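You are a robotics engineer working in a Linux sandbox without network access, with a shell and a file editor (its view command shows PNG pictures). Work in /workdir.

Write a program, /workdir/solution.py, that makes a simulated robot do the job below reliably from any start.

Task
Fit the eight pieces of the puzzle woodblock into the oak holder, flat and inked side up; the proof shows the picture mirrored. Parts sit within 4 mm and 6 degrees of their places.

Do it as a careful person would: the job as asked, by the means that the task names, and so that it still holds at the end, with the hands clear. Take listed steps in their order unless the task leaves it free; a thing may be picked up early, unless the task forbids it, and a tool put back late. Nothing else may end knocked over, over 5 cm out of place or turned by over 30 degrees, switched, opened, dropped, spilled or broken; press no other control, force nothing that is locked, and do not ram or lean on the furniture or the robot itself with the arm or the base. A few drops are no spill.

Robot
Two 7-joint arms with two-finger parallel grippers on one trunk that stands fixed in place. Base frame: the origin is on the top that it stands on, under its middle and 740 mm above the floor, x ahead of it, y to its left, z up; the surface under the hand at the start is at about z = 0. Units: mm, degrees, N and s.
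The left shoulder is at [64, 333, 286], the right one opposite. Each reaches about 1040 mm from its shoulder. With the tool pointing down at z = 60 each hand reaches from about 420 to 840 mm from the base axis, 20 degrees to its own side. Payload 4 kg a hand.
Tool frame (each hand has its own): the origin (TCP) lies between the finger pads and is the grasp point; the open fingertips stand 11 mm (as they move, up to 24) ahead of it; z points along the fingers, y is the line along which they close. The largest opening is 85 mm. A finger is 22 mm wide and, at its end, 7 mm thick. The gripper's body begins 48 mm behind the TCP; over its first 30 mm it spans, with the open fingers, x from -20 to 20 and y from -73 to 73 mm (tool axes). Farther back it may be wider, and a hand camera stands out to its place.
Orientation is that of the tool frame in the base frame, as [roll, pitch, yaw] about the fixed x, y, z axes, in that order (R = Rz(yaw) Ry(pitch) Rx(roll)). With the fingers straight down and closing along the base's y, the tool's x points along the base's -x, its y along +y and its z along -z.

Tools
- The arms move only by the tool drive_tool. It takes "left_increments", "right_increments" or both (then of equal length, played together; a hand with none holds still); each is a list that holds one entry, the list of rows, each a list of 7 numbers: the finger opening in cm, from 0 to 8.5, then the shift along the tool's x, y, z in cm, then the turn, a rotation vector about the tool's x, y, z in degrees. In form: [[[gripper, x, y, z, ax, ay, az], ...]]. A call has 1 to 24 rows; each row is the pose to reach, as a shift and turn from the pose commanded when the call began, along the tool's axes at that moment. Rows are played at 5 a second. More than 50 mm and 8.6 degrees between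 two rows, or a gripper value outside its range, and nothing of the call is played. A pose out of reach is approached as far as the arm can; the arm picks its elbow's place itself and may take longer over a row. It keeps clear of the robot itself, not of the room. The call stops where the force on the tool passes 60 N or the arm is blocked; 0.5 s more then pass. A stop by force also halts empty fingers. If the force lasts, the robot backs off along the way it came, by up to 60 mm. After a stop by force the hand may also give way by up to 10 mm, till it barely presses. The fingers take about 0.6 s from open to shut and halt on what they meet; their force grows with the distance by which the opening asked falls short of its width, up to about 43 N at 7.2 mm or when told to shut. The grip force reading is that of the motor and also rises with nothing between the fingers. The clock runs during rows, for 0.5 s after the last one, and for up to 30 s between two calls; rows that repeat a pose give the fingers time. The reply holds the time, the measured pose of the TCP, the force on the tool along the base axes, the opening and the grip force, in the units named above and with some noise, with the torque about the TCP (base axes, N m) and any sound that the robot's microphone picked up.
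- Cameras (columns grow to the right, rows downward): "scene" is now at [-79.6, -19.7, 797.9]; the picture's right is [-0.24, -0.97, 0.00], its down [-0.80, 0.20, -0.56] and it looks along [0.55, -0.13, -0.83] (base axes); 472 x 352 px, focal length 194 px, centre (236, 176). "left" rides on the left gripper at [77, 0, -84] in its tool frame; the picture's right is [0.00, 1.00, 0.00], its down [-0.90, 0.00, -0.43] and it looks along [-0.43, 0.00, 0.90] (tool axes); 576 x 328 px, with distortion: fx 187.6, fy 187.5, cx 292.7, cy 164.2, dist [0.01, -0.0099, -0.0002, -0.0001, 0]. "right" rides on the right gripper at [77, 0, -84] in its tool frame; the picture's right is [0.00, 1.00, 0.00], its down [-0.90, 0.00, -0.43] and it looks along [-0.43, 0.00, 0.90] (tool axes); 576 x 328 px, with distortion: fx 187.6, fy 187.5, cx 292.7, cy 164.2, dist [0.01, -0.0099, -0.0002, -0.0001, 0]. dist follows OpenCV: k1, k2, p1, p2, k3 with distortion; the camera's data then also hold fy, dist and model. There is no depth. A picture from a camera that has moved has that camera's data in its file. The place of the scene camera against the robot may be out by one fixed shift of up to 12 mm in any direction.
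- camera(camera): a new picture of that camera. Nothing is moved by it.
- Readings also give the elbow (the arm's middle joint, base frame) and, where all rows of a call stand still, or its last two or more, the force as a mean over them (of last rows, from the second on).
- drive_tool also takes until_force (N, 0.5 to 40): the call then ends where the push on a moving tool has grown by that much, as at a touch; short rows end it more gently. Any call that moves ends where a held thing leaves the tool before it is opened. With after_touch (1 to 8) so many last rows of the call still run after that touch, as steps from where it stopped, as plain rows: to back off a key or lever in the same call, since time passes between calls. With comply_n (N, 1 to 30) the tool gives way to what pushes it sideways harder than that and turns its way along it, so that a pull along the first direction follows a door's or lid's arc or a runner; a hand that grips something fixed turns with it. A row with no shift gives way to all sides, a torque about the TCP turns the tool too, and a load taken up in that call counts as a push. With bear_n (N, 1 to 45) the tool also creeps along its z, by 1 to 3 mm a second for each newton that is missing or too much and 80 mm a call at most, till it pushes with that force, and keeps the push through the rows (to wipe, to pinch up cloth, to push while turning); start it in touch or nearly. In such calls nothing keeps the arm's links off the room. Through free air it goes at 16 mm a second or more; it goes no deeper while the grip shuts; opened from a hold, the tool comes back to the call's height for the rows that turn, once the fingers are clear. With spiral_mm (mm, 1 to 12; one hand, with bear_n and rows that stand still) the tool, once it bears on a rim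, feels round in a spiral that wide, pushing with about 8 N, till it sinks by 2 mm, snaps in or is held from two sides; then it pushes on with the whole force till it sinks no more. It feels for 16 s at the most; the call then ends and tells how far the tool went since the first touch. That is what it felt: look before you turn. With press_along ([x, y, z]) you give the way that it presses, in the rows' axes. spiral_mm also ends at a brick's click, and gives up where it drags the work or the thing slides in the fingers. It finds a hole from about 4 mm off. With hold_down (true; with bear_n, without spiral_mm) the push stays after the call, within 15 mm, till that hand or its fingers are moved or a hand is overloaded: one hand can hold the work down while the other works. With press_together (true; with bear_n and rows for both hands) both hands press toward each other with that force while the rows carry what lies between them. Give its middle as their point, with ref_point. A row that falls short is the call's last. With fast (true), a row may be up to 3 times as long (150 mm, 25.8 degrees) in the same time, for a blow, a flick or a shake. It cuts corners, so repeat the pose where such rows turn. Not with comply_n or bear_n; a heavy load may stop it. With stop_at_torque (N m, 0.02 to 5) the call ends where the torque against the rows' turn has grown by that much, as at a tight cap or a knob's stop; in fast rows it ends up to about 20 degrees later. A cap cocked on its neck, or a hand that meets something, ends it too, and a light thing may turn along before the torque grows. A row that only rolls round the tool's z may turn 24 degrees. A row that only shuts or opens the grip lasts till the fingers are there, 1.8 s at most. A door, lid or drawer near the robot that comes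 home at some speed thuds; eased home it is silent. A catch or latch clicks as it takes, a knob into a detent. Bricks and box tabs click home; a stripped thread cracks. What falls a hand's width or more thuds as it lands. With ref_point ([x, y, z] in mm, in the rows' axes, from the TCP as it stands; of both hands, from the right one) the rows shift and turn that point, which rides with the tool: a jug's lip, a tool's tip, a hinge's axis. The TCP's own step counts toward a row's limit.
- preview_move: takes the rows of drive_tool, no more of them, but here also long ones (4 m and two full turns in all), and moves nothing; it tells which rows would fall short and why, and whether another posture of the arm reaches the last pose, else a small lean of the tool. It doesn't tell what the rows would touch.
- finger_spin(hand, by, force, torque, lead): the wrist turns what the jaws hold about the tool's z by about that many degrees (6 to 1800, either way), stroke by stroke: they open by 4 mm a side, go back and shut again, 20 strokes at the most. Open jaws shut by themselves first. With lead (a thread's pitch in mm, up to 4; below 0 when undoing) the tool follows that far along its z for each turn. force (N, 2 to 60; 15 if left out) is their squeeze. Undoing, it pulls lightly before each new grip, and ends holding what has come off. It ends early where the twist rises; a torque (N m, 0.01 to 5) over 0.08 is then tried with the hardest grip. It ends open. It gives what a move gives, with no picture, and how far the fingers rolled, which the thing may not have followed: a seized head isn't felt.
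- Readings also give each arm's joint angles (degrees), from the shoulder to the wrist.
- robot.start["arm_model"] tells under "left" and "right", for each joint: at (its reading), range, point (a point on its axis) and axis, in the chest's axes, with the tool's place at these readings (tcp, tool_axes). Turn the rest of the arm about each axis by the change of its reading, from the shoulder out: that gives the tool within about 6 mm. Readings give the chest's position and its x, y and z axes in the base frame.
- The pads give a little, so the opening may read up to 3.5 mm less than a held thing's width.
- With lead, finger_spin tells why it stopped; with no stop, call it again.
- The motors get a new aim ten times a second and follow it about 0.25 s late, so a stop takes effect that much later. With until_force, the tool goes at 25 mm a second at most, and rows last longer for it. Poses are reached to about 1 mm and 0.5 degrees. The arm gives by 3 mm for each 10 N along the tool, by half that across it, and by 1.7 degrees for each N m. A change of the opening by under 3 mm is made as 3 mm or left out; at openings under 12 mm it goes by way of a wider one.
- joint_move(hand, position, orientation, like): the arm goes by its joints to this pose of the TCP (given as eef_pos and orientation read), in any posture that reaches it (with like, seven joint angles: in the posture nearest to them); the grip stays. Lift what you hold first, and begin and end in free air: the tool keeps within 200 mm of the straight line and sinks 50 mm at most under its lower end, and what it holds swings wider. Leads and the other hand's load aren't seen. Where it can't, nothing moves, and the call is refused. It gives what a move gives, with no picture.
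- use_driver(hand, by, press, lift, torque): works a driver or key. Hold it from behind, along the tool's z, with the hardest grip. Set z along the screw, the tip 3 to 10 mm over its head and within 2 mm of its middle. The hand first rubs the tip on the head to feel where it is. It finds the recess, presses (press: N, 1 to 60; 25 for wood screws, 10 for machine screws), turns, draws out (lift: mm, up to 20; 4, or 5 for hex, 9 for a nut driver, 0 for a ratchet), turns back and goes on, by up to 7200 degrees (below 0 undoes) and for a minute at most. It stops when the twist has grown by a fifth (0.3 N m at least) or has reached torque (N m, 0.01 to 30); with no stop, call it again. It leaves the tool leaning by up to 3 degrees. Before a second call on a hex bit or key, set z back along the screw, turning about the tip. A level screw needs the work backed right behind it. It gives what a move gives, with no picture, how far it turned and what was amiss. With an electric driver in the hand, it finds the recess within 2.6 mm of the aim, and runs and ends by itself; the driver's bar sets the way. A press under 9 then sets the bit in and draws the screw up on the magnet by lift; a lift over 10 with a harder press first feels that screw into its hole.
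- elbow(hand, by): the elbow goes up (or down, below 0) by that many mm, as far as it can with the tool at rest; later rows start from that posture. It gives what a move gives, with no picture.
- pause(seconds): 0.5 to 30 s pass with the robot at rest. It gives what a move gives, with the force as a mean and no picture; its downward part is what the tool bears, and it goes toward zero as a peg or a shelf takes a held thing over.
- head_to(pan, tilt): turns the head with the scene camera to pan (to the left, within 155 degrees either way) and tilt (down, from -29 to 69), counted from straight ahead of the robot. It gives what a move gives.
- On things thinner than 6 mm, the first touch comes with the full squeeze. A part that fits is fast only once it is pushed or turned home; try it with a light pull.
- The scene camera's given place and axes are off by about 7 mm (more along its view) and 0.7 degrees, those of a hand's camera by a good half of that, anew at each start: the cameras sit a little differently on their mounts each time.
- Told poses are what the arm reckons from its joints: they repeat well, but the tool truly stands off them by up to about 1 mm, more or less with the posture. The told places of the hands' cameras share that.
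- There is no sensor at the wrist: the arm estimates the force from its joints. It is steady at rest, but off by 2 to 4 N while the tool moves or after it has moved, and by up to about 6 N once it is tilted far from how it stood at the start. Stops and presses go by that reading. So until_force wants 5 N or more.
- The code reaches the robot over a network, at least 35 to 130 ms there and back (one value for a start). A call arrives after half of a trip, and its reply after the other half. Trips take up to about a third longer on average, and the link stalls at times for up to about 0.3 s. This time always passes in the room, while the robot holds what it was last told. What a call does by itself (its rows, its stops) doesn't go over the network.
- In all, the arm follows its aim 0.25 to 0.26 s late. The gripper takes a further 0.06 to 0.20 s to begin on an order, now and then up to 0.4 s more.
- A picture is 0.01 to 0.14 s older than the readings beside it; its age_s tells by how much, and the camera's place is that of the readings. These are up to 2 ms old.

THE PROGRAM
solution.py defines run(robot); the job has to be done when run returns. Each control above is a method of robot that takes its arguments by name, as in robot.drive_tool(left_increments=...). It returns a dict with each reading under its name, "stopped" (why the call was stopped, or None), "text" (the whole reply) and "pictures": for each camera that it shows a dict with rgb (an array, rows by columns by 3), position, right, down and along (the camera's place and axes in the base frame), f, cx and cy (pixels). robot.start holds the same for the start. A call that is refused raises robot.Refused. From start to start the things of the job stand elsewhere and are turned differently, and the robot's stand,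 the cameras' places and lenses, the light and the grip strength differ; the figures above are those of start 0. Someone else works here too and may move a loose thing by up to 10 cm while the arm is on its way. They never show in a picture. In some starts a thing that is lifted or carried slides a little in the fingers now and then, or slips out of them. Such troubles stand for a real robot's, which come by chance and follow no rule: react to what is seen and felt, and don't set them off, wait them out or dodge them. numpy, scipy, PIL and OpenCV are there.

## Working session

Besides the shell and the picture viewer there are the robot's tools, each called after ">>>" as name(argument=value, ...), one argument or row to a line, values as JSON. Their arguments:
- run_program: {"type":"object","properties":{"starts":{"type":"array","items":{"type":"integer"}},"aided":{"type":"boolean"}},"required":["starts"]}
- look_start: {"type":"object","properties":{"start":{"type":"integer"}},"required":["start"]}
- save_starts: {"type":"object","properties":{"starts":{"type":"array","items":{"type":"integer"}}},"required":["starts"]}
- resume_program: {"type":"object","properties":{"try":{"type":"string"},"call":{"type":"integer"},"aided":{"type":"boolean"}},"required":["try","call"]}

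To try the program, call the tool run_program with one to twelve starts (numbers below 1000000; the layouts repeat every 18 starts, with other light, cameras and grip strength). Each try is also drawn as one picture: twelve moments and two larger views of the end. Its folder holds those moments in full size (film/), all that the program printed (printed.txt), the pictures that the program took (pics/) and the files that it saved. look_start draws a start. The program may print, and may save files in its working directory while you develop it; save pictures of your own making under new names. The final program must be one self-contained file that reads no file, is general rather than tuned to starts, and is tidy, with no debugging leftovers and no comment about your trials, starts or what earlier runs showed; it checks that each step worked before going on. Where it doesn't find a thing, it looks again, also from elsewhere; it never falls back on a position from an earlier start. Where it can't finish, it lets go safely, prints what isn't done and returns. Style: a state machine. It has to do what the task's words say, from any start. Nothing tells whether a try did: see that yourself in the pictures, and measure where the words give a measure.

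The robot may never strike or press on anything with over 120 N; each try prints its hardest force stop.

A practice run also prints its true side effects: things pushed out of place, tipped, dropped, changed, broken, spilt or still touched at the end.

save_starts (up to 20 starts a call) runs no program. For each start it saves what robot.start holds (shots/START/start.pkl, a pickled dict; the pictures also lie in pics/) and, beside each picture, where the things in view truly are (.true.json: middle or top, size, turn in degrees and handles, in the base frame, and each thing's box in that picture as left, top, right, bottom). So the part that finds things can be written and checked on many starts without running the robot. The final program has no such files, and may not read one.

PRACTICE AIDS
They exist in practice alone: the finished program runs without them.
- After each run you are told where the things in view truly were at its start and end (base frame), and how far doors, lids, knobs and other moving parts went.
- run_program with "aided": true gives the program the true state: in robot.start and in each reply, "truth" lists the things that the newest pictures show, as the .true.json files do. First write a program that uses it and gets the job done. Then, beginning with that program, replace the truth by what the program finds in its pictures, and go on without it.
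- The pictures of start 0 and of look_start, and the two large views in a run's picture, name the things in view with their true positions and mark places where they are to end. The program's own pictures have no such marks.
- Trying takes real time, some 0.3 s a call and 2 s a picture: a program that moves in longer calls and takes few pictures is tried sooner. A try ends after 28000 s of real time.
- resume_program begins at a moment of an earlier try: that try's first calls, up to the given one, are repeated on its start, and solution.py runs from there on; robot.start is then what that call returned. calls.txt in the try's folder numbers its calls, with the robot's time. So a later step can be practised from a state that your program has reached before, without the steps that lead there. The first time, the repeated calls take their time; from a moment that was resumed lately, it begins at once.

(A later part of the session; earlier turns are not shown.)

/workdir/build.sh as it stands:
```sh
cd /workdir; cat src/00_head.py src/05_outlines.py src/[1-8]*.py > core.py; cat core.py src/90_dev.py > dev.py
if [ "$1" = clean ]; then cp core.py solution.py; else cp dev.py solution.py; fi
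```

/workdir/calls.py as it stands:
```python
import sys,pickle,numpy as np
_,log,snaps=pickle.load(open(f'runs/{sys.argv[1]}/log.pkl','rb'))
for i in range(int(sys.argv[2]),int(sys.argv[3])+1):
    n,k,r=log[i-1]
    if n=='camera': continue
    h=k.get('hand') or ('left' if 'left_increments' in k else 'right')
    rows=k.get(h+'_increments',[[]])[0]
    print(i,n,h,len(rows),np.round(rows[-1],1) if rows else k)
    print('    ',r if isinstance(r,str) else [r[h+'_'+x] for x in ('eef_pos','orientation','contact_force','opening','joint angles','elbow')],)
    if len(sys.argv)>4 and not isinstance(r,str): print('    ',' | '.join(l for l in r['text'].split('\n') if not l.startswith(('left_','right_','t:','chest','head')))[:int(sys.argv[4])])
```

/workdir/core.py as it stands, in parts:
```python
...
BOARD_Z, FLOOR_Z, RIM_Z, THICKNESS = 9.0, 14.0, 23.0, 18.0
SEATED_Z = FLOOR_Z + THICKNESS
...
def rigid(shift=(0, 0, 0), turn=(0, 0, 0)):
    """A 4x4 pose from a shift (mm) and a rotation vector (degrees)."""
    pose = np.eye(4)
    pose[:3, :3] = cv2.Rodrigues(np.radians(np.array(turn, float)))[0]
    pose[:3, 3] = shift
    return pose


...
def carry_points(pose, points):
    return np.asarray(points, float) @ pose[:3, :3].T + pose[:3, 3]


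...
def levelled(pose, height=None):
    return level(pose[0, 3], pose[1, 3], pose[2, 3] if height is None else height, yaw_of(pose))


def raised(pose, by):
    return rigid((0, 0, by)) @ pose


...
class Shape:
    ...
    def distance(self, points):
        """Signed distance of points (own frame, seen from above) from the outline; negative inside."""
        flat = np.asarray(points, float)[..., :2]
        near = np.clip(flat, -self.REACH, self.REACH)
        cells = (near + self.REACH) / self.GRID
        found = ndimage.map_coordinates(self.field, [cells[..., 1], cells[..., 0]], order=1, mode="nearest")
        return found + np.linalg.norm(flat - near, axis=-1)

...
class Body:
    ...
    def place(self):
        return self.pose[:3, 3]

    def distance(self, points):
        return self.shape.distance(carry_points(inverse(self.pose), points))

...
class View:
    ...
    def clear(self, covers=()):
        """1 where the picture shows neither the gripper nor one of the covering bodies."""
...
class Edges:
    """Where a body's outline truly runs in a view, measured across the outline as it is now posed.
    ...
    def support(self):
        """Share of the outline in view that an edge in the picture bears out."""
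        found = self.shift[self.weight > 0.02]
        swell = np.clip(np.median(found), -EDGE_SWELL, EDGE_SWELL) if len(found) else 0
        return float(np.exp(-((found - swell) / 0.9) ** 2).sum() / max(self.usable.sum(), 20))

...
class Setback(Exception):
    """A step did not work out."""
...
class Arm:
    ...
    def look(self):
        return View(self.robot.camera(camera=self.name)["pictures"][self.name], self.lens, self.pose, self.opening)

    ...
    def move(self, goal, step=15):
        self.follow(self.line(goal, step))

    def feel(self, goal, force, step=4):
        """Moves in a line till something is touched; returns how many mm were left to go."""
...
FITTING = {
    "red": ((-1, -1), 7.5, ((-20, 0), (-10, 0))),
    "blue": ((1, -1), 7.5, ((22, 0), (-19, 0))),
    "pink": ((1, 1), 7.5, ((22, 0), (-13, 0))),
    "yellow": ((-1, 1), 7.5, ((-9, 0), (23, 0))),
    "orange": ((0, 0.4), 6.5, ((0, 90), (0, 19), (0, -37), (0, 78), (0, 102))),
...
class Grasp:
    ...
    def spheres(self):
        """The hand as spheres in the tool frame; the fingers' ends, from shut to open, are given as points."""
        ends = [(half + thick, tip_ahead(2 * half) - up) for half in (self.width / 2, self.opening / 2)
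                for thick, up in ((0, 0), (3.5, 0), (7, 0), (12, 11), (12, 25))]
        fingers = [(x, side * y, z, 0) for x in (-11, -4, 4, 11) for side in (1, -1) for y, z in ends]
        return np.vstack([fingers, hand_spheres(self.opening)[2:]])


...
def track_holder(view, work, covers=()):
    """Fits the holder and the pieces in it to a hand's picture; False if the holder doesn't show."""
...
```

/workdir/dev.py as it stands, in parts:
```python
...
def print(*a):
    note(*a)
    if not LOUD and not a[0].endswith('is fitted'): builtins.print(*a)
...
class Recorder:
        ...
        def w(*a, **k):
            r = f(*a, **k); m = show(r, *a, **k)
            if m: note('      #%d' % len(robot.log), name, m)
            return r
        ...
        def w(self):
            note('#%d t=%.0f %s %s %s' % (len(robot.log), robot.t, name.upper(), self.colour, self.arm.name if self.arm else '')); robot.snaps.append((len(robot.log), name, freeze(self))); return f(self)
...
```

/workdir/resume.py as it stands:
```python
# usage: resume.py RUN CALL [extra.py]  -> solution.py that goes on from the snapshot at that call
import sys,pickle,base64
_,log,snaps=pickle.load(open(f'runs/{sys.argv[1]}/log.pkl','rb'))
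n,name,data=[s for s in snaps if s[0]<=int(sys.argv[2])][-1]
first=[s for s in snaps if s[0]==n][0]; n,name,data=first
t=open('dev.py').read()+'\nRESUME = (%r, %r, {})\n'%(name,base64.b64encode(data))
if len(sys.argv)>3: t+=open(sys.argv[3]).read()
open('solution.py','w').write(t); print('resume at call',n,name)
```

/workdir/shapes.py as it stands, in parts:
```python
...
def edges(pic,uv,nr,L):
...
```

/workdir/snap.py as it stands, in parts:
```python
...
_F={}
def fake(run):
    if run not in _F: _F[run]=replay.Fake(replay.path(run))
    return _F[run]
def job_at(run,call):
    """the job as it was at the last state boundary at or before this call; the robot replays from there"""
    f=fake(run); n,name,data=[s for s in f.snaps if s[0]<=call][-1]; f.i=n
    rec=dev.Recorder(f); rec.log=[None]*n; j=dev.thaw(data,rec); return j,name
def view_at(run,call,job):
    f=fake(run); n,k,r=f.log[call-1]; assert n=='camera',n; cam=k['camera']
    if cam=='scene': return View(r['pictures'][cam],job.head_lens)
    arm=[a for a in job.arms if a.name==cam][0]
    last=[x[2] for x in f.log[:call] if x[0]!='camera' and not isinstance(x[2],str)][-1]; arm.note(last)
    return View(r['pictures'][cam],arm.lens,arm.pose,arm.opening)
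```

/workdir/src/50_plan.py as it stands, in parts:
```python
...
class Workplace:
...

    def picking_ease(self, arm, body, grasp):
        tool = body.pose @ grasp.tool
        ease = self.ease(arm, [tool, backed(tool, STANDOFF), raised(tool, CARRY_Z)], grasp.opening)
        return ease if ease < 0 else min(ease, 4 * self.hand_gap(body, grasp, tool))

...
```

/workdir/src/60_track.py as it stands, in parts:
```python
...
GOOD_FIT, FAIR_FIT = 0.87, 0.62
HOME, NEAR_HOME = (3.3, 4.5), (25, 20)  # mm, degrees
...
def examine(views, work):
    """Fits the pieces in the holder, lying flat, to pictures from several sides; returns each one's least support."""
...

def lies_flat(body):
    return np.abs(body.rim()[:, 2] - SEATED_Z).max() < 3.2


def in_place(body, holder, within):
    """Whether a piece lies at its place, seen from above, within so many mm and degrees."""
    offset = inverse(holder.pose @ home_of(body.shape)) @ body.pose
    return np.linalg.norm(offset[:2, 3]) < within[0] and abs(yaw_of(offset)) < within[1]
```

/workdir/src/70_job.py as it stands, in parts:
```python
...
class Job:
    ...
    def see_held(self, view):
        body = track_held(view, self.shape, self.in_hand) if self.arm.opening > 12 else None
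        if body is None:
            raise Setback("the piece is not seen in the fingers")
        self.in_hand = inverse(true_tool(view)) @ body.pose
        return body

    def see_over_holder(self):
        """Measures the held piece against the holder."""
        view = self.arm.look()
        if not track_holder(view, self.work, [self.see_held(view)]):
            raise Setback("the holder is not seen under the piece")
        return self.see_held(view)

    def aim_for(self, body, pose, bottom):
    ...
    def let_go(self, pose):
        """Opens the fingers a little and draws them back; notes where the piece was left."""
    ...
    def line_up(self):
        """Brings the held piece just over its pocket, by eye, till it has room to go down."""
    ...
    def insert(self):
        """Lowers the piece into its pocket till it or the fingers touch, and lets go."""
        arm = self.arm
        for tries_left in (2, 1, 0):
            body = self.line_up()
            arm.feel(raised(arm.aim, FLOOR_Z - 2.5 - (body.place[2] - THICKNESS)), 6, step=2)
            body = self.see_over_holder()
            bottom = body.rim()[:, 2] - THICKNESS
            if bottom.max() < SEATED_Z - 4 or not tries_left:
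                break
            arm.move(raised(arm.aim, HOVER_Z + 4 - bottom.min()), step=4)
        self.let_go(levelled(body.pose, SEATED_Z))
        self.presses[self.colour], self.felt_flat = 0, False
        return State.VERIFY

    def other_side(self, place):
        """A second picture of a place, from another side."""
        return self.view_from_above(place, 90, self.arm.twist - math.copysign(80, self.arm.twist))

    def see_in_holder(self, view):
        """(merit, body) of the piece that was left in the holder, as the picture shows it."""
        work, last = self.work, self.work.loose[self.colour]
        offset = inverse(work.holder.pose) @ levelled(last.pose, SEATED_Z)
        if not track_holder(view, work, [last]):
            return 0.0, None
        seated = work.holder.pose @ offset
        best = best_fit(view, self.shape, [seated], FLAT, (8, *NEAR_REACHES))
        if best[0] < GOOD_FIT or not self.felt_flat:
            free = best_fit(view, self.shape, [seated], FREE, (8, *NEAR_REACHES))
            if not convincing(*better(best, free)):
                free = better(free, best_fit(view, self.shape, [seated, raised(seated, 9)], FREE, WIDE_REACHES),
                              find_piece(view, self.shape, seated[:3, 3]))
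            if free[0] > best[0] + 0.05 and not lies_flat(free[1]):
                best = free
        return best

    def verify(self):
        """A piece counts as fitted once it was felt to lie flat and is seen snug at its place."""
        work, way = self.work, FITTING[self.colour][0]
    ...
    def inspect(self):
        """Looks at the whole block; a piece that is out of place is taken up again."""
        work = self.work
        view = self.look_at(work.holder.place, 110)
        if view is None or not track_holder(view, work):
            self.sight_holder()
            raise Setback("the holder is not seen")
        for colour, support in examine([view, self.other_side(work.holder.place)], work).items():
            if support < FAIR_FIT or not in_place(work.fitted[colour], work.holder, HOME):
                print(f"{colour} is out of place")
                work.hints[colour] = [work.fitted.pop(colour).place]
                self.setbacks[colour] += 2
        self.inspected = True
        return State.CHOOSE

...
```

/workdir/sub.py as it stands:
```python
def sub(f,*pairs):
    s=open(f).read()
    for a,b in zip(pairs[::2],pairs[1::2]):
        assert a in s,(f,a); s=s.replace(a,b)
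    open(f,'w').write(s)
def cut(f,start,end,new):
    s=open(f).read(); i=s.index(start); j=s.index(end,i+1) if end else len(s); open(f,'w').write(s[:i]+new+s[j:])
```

View /workdir/v/a.png

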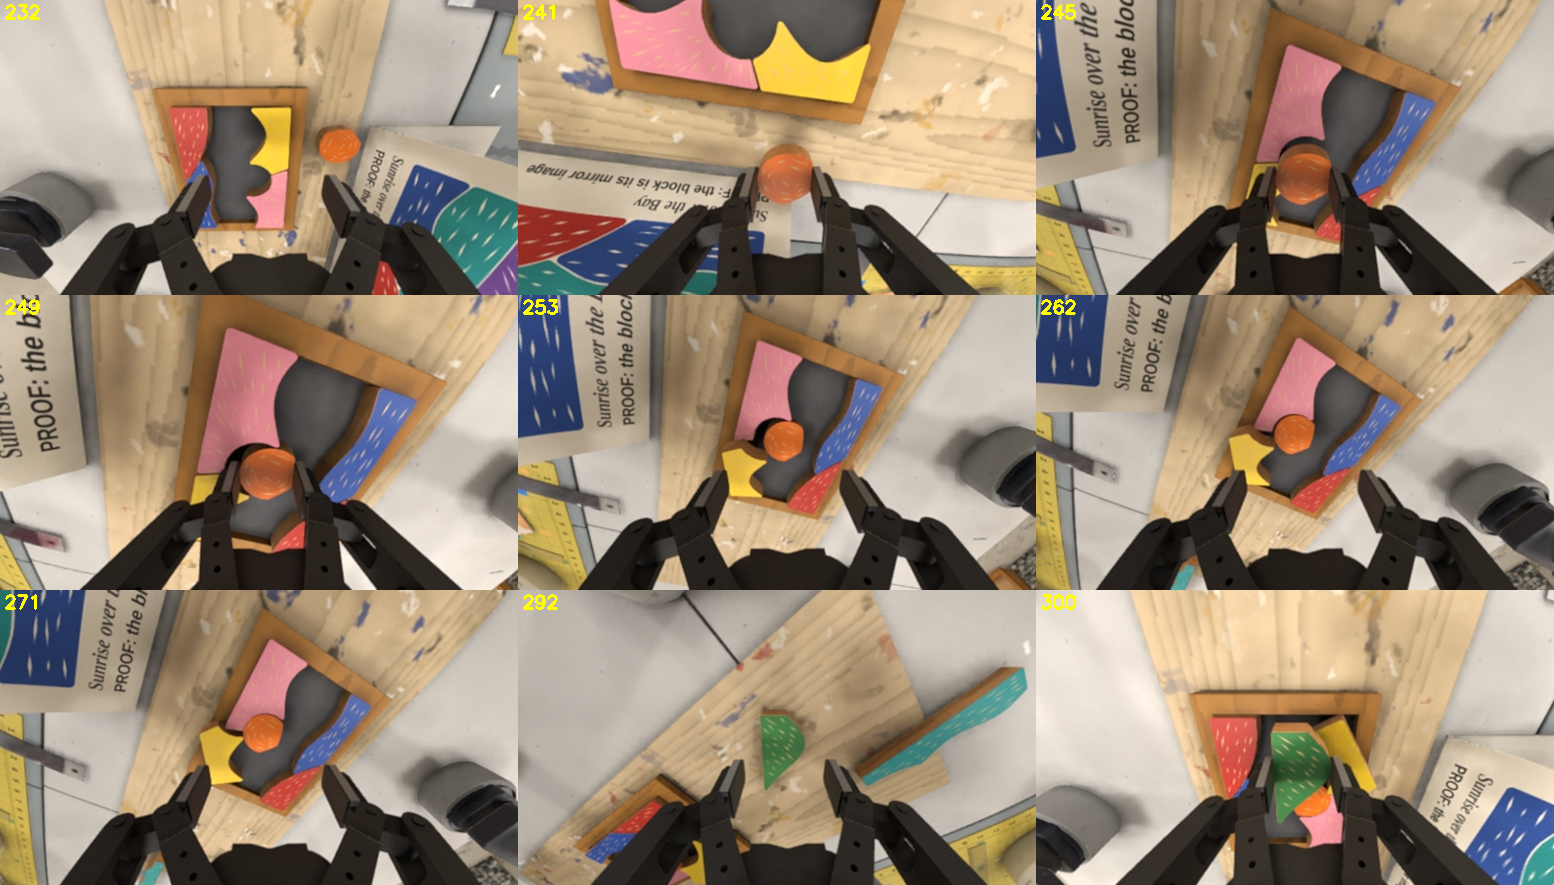

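```bash
cd /workdir && python calls.py 028_start64 248 252 100; cat > t19.py <<'E'
from snap import *
import snap
from builtins import print
import glob
rows=[];ins=[]
for d in sorted(glob.glob('runs/01[489]_*')+glob.glob('runs/02[68]_*')):
    run=d[5:]; f=fake(run)
    for n,name,data in f.snaps:
        if name!='verify' or f.log[n][0]!='camera': continue
        job,_=job_at(run,n); w=job.work
        for a in job.arms: a.crooked=False
        if job.colour not in w.loose: continue
        v=view_at(run,n+1,job); last=w.loose[job.colour]
        if not job.felt_flat and job.presses[job.colour]==0:
            k=max(i for i in range(n) if f.log[i][0]=='camera'); r=f.log[k-1][2]; nm=job.arm.name
            tool=rigid(r[nm+'_eef_pos']); tool[:3,:3]=Rotation.from_euler('xyz',r[nm+'_orientation'],degrees=True).as_matrix()
            pts=carry_points(tool,job.grasp.spheres()[:-8,:3])
            near=np.min([b.distance(pts) for b in w.fitted.values()]+[np.full(len(pts),99)],0)<2
            ins.append((job.colour,round(float(pts[near,2].min(initial=99)-32),1),bool(r['stopped']),run,k))
        if not track_holder(v,w,[last]): continue
        for c,b in w.fitted.items():
            e=Edges(v,b,v.clear()); rows.append((round(e.support(),2),round(float(e.usable.mean()),2),c,run,n+1))
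    snap._F.clear()
pickle.dump((rows,ins),open('stray.pkl','wb'))
print(len(rows)); 
for r in sorted(r for r in rows if r[1]>.25)[:40]: print(r)
for c in FITTING:
    L=sorted(i for i in ins if i[0]==c); print(c,len(L),'beside',sum(i[1]<50 for i in L),[(i[1],i[2],i[3][-2:]) for i in L[:9]])
E
export OMP_NUM_THREADS=1; time python t19.py
```

```text
248 drive_tool right 12 [ 0.  -0.  -0.   2.3 -0.  -0.  -0. ]
     [[303.0, 55.0, 47.8], [179.6, -0.3, -71.5], [0.2, 1.5, 3.7], 42.8, [69.2, 40.4, 17.6, 103.9, -18.2, 38.9, -112.7], [163.1, -74.9, 604.9]]
     right joints allow a turn about the tool's z of: [100.0, -360.0]
250 drive_tool right 1 [ 5.2  0.  -0.   0.  -0.  -0.  -0. ]
     [[302.5, 54.6, 47.7], [179.5, -0.3, -71.5], [-0.9, -0.2, -0.7], 52.0, [69.2, 40.4, 17.6, 103.9, -18.2, 38.9, -112.7], [163.1, -74.9, 604.9]]
     right joints allow a turn about the tool's z of: [100.0, -360.0]
251 drive_tool right 4 [ 5.2  0.  -0.  -1.4 -0.  -0.  -0. ]
     [[302.5, 55.4, 59.6], [179.6, -0.3, -71.5], [1.0, -0.7, 0.4], 51.6, [69.8, 39.2, 18.2, 103.5, -17.7, 40.6, -113.3], [157.8, -80.9, 611.0]]
     right joints allow a turn about the tool's z of: [100.0, -360.0]
252 drive_tool right 5 [ 8.5  0.   0.  -5.  -0.  -0.  -0. ]
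     [[302.6, 55.0, 109.7], [179.7, -0.3, -71.5], [0.2, 1.7, -1.4], 85.2, [71.3, 34.1, 20.4, 101.2, -15.2, 47.9, -115.3], [142.0, -107.1, 633.1]]
     right joints allow a turn about the tool's z of: [100.0, -360.0]
3062
(0.01, 0.82, 'yellow', '028_start64', 386)
(0.04, 0.9, 'yellow', '028_start64', 344)
(0.05, 0.64, 'yellow', '028_start64', 420)
(0.05, 0.9, 'yellow', '028_start64', 354)
(0.06, 0.63, 'yellow', '028_start64', 428)
(0.09, 0.66, 'yellow', '028_start64', 262)
(0.09, 0.9, 'yellow', '028_start64', 376)
(0.1, 0.79, 'green', '014_start26', 302)
(0.11, 0.68, 'yellow', '028_start64', 271)
(0.12, 0.82, 'yellow', '028_start64', 332)
(0.2, 0.66, 'yellow', '028_start64', 253)
(0.33, 0.9, 'yellow', '028_start64', 320)
(0.4, 0.96, 'orange', '014_start26', 302)
(0.56, 0.92, 'purple', '014_start26', 302)
(0.73, 0.94, 'green', '018_start49', 313)
(0.76, 0.94, 'green', '018_start53', 255)
(0.77, 0.94, 'green', '028_start71', 265)
(0.79, 0.94, 'green', '028_start63', 245)
(0.81, 0.94, 'green', '014_start33', 381)
(0.81, 0.94, 'green', '018_start45', 281)
(0.81, 0.94, 'green', '026_start57', 417)
(0.82, 0.94, 'green', '014_start29', 281)
(0.82, 0.94, 'green', '019_start43', 262)
(0.82, 0.94, 'green', '019_start43', 270)
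(0.82, 0.94, 'green', '026_start55', 377)
(0.82, 0.94, 'green', '026_start58', 276)
(0.82, 0.94, 'green', '028_start64', 420)
(0.82, 0.94, 'green', '028_start65', 279)
(0.82, 0.94, 'green', '028_start68', 381)
(0.83, 0.94, 'green', '014_start30', 528)
(0.83, 0.94, 'green', '026_start60', 349)
(0.83, 0.94, 'green', '028_start64', 428)
(0.84, 0.93, 'blue', '014_start26', 302)
(0.84, 0.94, 'green', '014_start26', 342)
(0.84, 0.94, 'green', '018_start48', 479)
(0.84, 0.94, 'green', '019_start38', 313)
(0.84, 0.94, 'green', '026_start60', 357)
(0.84, 0.96, 'orange', '026_start57', 354)
(0.85, 0.94, 'green', '018_start47', 281)
(0.85, 0.94, 'green', '018_start51', 290)
red 46 beside 0 [(67.0, False, '27'), (67.0, False, '30'), (67.0, False, '31'), (67.0, False, '33'), (67.0, False, '35'), (67.0, False, '45'), (67.0, False, '46'), (67.0, False, '48'), (67.0, False, '51')]
blue 46 beside 0 [(67.0, False, '27'), (67.0, False, '29'), (67.0, False, '30'), (67.0, False, '31'), (67.0, False, '35'), (67.0, False, '45'), (67.0, False, '46'), (67.0, False, '48'), (67.0, False, '49')]
pink 45 beside 0 [(67.0, False, '26'), (67.0, False, '34'), (67.0, False, '35'), (67.0, False, '45'), (67.0, False, '47'), (67.0, False, '36'), (67.0, False, '38'), (67.0, False, '44'), (67.0, False, '56')]
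yellow 47 beside 6 [(-7.9, False, '68'), (-7.4, True, '59'), (-7.2, True, '58'), (-6.8, False, '67'), (-6.7, True, '40'), (-0.1, True, '64'), (67.0, False, '28'), (67.0, False, '30'), (67.0, False, '31')]
orange 46 beside 46 [(-6.5, False, '64'), (-6.2, False, '59'), (-5.9, True, '51'), (-5.8, False, '28'), (-5.7, True, '41'), (-5.3, True, '46'), (-3.9, True, '56'), (-3.8, True, '38'), (-3.5, True, '69')]
green 46 beside 46 [(-4.1, True, '30'), (-2.9, True, '48'), (-0.8, True, '52'), (-0.7, True, '67'), (-0.6, True, '55'), (-0.5, True, '34'), (-0.5, True, '68'), (-0.4, True, '37'), (-0.3, True, '29')]
purple 46 beside 46 [(-6.0, True, '29'), (-0.7, True, '54'), (-0.7, True, '67'), (-0.5, True, '37'), (-0.5, True, '44'), (-0.5, True, '55'), (-0.5, True, '59'), (-0.4, True, '34'), (-0.4, True, '38')]
teal 46 beside 46 [(-0.5, True, '67'), (-0.3, True, '44'), (-0.3, True, '61'), (-0.2, True, '50'), (-0.2, True, '55'), (-0.2, True, '63'), (-0.2, True, '66'), (-0.1, True, '30'), (-0.1, True, '34')]
real	1m41.183s
user	1m39.535s
sys	0m1.140s
```

```bash
cd /workdir && python - <<'E'
from sub import sub
sub('src/50_plan.py',
'''    def picking_ease(self''','''    def headroom(self, grasp, tool):
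        """How far the hand, as it opens, stays above the tops of the fitted pieces beside it."""
        spheres = grasp.spheres()
        points, radii = carry_points(tool, spheres[:, :3]), spheres[:, 3]
        beside = np.any([body.distance(points) < radii + 2 for body in self.fitted.values()], axis=0)
        return float(np.where(beside, points[:, 2] - radii - SEATED_Z, math.inf).min())

    def picking_ease(self''')
sub('src/60_track.py',
'''def lies_flat(body):''','''def strays(view, work, covers=()):
    """The colours of the fitted pieces whose places the picture shows well, but without them."""
    clear = view.clear(covers)
    measured = {colour: Edges(view, body, clear) for colour, body in work.fitted.items()}
    return [colour for colour, edges in measured.items() if edges.usable.mean() > 0.4 and edges.support() < 0.45]


def lies_flat(body):''')
sub('src/70_job.py',
'''    def see_over_holder(self):
        """Measures the held piece against the holder."""
        view = self.arm.look()
        if not track_holder(view, self.work, [self.see_held(view)]):
            raise Setback("the holder is not seen under the piece")
        return self.see_held(view)
''','''    def strike_off(self, colours):
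        """Pieces that have left their places are to be found and fitted anew."""
        for colour in colours:
            print(f"{colour} is out of place")
            self.work.hints[colour] = [self.work.fitted.pop(colour).place]
            self.setbacks[colour] += 2

    def see_over_holder(self):
        """Measures the held piece against the holder."""
        view = self.arm.look()
        if not track_holder(view, self.work, [self.see_held(view)]):
            raise Setback("the holder is not seen under the piece")
        body = self.see_held(view)
        gone = strays(view, self.work, [body])
        if gone:
            self.strike_off(gone)
            raise Setback("another piece has to be put right first")
        return body
''',
'''        """Lowers the piece into its pocket till it or the fingers touch, and lets go."""
        arm = self.arm
        for tries_left in (2, 1, 0):
            body = self.line_up()
            arm.feel(raised(arm.aim, FLOOR_Z - 2.5 - (body.place[2] - THICKNESS)), 6, step=2)
''','''        """Lowers the piece into its pocket till it or the fingers touch, and lets go, clear of its neighbours."""
        arm, work = self.arm, self.work
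        for tries_left in (2, 1, 0):
            body = self.line_up()
            depth = min(body.place[2] - SEATED_Z + 2.5, work.headroom(self.grasp, arm.pose) + 4)
            arm.feel(raised(arm.aim, -depth), 6, step=2)
''',
'''        self.let_go(levelled(body.pose, SEATED_Z))
''','''        sunk = -work.headroom(self.grasp, arm.pose)
        if sunk > 1.5:
            arm.move(raised(arm.aim, sunk + 1), step=4)
        self.let_go(levelled(body.pose, SEATED_Z))
''',
'''                best = free
        return best
''','''                best = free
        if best[0] > FAIR_FIT and lies_flat(best[1]):
            self.strike_off(strays(view, work))
        return best
''',
'''        for colour, support in examine([view, self.other_side(work.holder.place)], work).items():
            if support < FAIR_FIT or not in_place(work.fitted[colour], work.holder, HOME):
                print(f"{colour} is out of place")
                work.hints[colour] = [work.fitted.pop(colour).place]
                self.setbacks[colour] += 2
''','''        supports = examine([view, self.other_side(work.holder.place)], work)
        self.strike_off([colour for colour, support in supports.items()
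                         if support < FAIR_FIT or not in_place(work.fitted[colour], work.holder, HOME)])
''')
E
sh build.sh; cat > t20.py <<'E'
from snap import *
import snap
from builtins import print
import glob
rows=[]
for d in sorted(glob.glob('runs/01[89]_*')+glob.glob('runs/02[68]_*')):
    run=d[5:]; f=fake(run)
    for (n,name,data),nxt in zip(f.snaps,f.snaps[1:]):
        if name!='insert': continue
        job,_=job_at(run,n); w=job.work
        for a in job.arms: a.crooked=False
        for k in range(n,nxt[0]):
            if f.log[k][0]!='camera': continue
            v=view_at(run,k+1,job)
            try:
                if not track_holder(v,w,[job.see_held(v)]): continue
                b=job.see_held(v)
            except Setback: continue
            cl=v.clear([b]); w.headroom(job.grasp,job.arm.pose)
            for c,o in w.fitted.items():
                e=Edges(v,o,cl); rows.append((round(e.support(),2),round(float(e.usable.mean()),2),c,job.colour,run,k+1))
    snap._F.clear()
print(len(rows))
for r in sorted(r for r in rows if r[1]>.3)[:32]: print(r)
E
export OMP_NUM_THREADS=1; time python t20.py
```

```text
3231
(0.11, 0.31, 'yellow', 'green', '028_start64', 300)
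(0.22, 0.34, 'yellow', 'green', '028_start64', 316)
(0.24, 0.35, 'yellow', 'green', '028_start64', 314)
(0.26, 0.44, 'yellow', 'green', '028_start64', 310)
(0.29, 0.47, 'yellow', 'green', '028_start64', 304)
(0.29, 0.48, 'yellow', 'green', '028_start64', 302)
(0.33, 0.46, 'yellow', 'green', '028_start64', 312)
(0.33, 0.48, 'yellow', 'green', '028_start64', 306)
(0.34, 0.47, 'yellow', 'green', '028_start64', 308)
(0.8, 0.45, 'purple', 'yellow', '028_start64', 450)
(0.81, 0.48, 'green', 'yellow', '028_start64', 450)
(0.84, 0.54, 'green', 'yellow', '028_start64', 444)
(0.85, 0.5, 'green', 'yellow', '028_start64', 446)
(0.85, 0.54, 'green', 'teal', '028_start70', 310)
(0.85, 0.69, 'orange', 'teal', '026_start57', 411)
(0.86, 0.48, 'purple', 'yellow', '028_start64', 448)
(0.86, 0.5, 'green', 'yellow', '028_start64', 448)
(0.86, 0.68, 'pink', 'purple', '028_start71', 217)
(0.86, 0.69, 'orange', 'teal', '026_start57', 409)
(0.86, 0.72, 'orange', 'teal', '028_start54', 259)
(0.86, 0.73, 'orange', 'teal', '026_start57', 407)
(0.86, 0.93, 'red', 'orange', '018_start50', 166)
(0.87, 0.36, 'red', 'blue', '026_start57', 87)
(0.87, 0.46, 'blue', 'orange', '019_start40', 169)
(0.87, 0.71, 'orange', 'teal', '019_start40', 297)
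(0.87, 0.74, 'orange', 'teal', '019_start40', 295)
(0.88, 0.4, 'red', 'blue', '026_start55', 131)
(0.88, 0.47, 'pink', 'green', '028_start66', 351)
(0.88, 0.69, 'orange', 'teal', '019_start37', 291)
(0.88, 0.69, 'orange', 'teal', '026_start58', 270)
(0.88, 0.69, 'pink', 'purple', '018_start45', 224)
(0.88, 0.72, 'teal', 'yellow', '028_start64', 446)
real	2m14.825s
user	2m12.746s
sys	0m1.287s
```

```bash
cd /workdir && python resume.py 028_start64 244
```

```text
resume at call 244 insert
```

>>> resume_program(
  try="028_start64",
  call=244,
)

```text
start 64: the program ran to its end; ended at 555 s after 152 calls; force stops 0; side effects: none; picture: runs/029_start64/film.png
truly, at the start (base frame, mm): orange woodblock piece middle [416.0, 102.0, 18.0], turned 169.0 degrees; yellow woodblock piece middle [250.0, 252.0, 18.0], turned -146.0 degrees; pink woodblock piece middle [394.0, -142.0, 18.0], turned 81.0 degrees; green woodblock piece middle [226.0, 389.0, 18.0], turned -37.0 degrees; purple woodblock piece middle [278.0, -316.0, 18.0], turned -35.0 degrees; teal woodblock piece middle [352.0, 448.0, 18.0], turned 92.0 degrees; blue woodblock piece middle [181.0, -180.0, 18.0], turned 157.0 degrees; red woodblock piece middle [463.0, -280.0, 15.0], turned -16.0 degrees; woodblock proof middle [550.0, -40.0, 120.0], turned -90.0 degrees; oak block holder middle [290.0, 60.0, 16.0], turned -90.0 degrees; woodblock work board middle [310.0, 60.0, 5.0], turned -90.0 degrees
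truly, at the end (base frame, mm): orange woodblock piece middle [313.0, 56.0, 23.0], turned -89.0 degrees; yellow woodblock piece middle [332.0, 108.0, 23.0], turned -89.0 degrees; pink woodblock piece middle [329.0, 21.0, 23.0], turned -90.0 degrees; green woodblock piece middle [306.0, 104.0, 23.0], turned -89.0 degrees; purple woodblock piece middle [300.0, 13.0, 23.0], turned -89.0 degrees; teal woodblock piece middle [266.0, 60.0, 23.0], turned -89.0 degrees; blue woodblock piece middle [242.0, 28.0, 23.0], turned -88.0 degrees; red woodblock piece middle [245.0, 105.0, 23.0], turned -90.0 degrees; paint pail lid middle [728.0, 557.0, 171.0], turned 12.0 degrees; paint jar lid middle [638.0, 831.0, 160.0], turned 24.0 degrees; titanium white pail handle middle [738.0, 507.0, 105.0], turned to 126.0 degrees (shut -126.0, open 126.0); paint jar middle [638.0, 831.0, 125.0], turned 24.0 degrees; paint pail middle [728.0, 557.0, 88.0], turned 12.0 degrees
truly, parts that move: titanium white pail handle turns from -126 (shut) to 126 (open) degrees: 126 at the start, 126 to 126 on the way, 126 at the end
CARRY teal: stopped in row 11 (left hand): the held thing left the tool; the commanded pose is now the measured one
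All eight pieces lie in the holder.
```

```bash
cd /workdir && d=$(ls -d runs/*_start64 | tail -1); echo $d; head -16 $d/trace.txt | cut -c1-170; python resume.py 028_start64 252
```

```text
runs/029_start64
#0 t=0 INSERT orange right
      #1 see_over_holder at [-1.77 -0.14 -0.13] entry [ -1.36 -11.58   0.07] clear -0.74 of 2.50 bottom 43.7..43.8 inhand [-0.5 -0.5  0.3] [0.2 0.3 0.1]
      #3 see_over_holder at [ -1.24 -11.65  -0.16] entry [ -1.54 -11.28   0.14] clear 2.38 of 2.50 bottom 35.2..35.3 inhand [-0.7 -0.2  0.4] [0.2 0.4 0. ]
      #4 feel left 0.0 z 49.8
      #5 see_over_holder at [ -0.63 -11.38   0.1 ] entry [ -1.57 -10.77   0.02] clear 1.69 of 2.46 bottom 16.3..16.4 inhand [-0.4 -0.4  0.4] [0.2 0.5 0.3]
#9 t=358 VERIFY orange right
      #10 see_in_holder merit 0.98 [ -1.72 -14.92   1.04] z 32.0..32.0 felt False holder (291.0 58.6 23.0 yaw -90.0 tilt 0.0)
#10 t=358 PRESS orange right
      #13 stop: stopped in row 8 (right hand): the force on the tool changed by as much as was asked; the 
      #13 feel left 4.3 z 55.3
#18 t=370 VERIFY orange right
      #19 see_in_holder merit 0.95 [-0.65  0.66  0.87] z 32.0..32.0 felt True holder (291.2 58.7 23.0 yaw -90.1 tilt 0.0)
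orange is fitted
#19 t=370 CHOOSE orange right
#19 t=370 PICK green right
      #19 best_grasp cost 15.0 left lean -30 roll 0 w 45.2 at [6.88 4.55] fits False twist -5
resume at call 252 verify
```

>>> resume_program(
  try="028_start64",
  call=252,
)

```text
start 64: the program ran to its end; ended at 647 s after 224 calls; force stops 0; side effects: none; picture: runs/030_start64/film.png
truly, at the start (base frame, mm): orange woodblock piece middle [416.0, 102.0, 18.0], turned 169.0 degrees; yellow woodblock piece middle [250.0, 252.0, 18.0], turned -146.0 degrees; pink woodblock piece middle [394.0, -142.0, 18.0], turned 81.0 degrees; green woodblock piece middle [226.0, 389.0, 18.0], turned -37.0 degrees; purple woodblock piece middle [278.0, -316.0, 18.0], turned -35.0 degrees; teal woodblock piece middle [352.0, 448.0, 18.0], turned 92.0 degrees; blue woodblock piece middle [181.0, -180.0, 18.0], turned 157.0 degrees; red woodblock piece middle [463.0, -280.0, 15.0], turned -16.0 degrees; woodblock proof middle [550.0, -40.0, 120.0], turned -90.0 degrees; oak block holder middle [290.0, 60.0, 16.0], turned -90.0 degrees; woodblock work board middle [310.0, 60.0, 5.0], turned -90.0 degrees
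truly, at the end (base frame, mm): orange woodblock piece middle [313.0, 55.0, 23.0], turned -88.0 degrees; yellow woodblock piece middle [332.0, 108.0, 23.0], turned -90.0 degrees; pink woodblock piece middle [329.0, 21.0, 23.0], turned -90.0 degrees; green woodblock piece middle [307.0, 104.0, 23.0], turned -89.0 degrees; purple woodblock piece middle [300.0, 13.0, 23.0], turned -90.0 degrees; teal woodblock piece middle [265.0, 60.0, 23.0], turned -89.0 degrees; blue woodblock piece middle [242.0, 28.0, 23.0], turned -89.0 degrees; red woodblock piece middle [245.0, 105.0, 23.0], turned -90.0 degrees; paint pail lid middle [728.0, 557.0, 171.0], turned 12.0 degrees; paint jar lid middle [638.0, 831.0, 160.0], turned 24.0 degrees; titanium white pail handle middle [738.0, 507.0, 105.0], turned to 126.0 degrees (shut -126.0, open 126.0); paint jar middle [638.0, 831.0, 125.0], turned 24.0 degrees; paint pail middle [728.0, 557.0, 88.0], turned 12.0 degrees
truly, parts that move: titanium white pail handle turns from -126 (shut) to 126 (open) degrees: 126 at the start, 126 to 126 on the way, 126 at the end
yellow is out of place
PICK green: stopped in row 5 (left hand): the held thing left the tool; the commanded pose is now the measured one
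All eight pieces lie in the holder.
```

```bash
cd /workdir && sh build.sh && awk 'length>120{print FILENAME": "FNR}' core.py; grep -c RESUME solution.py
```

```text
5
```

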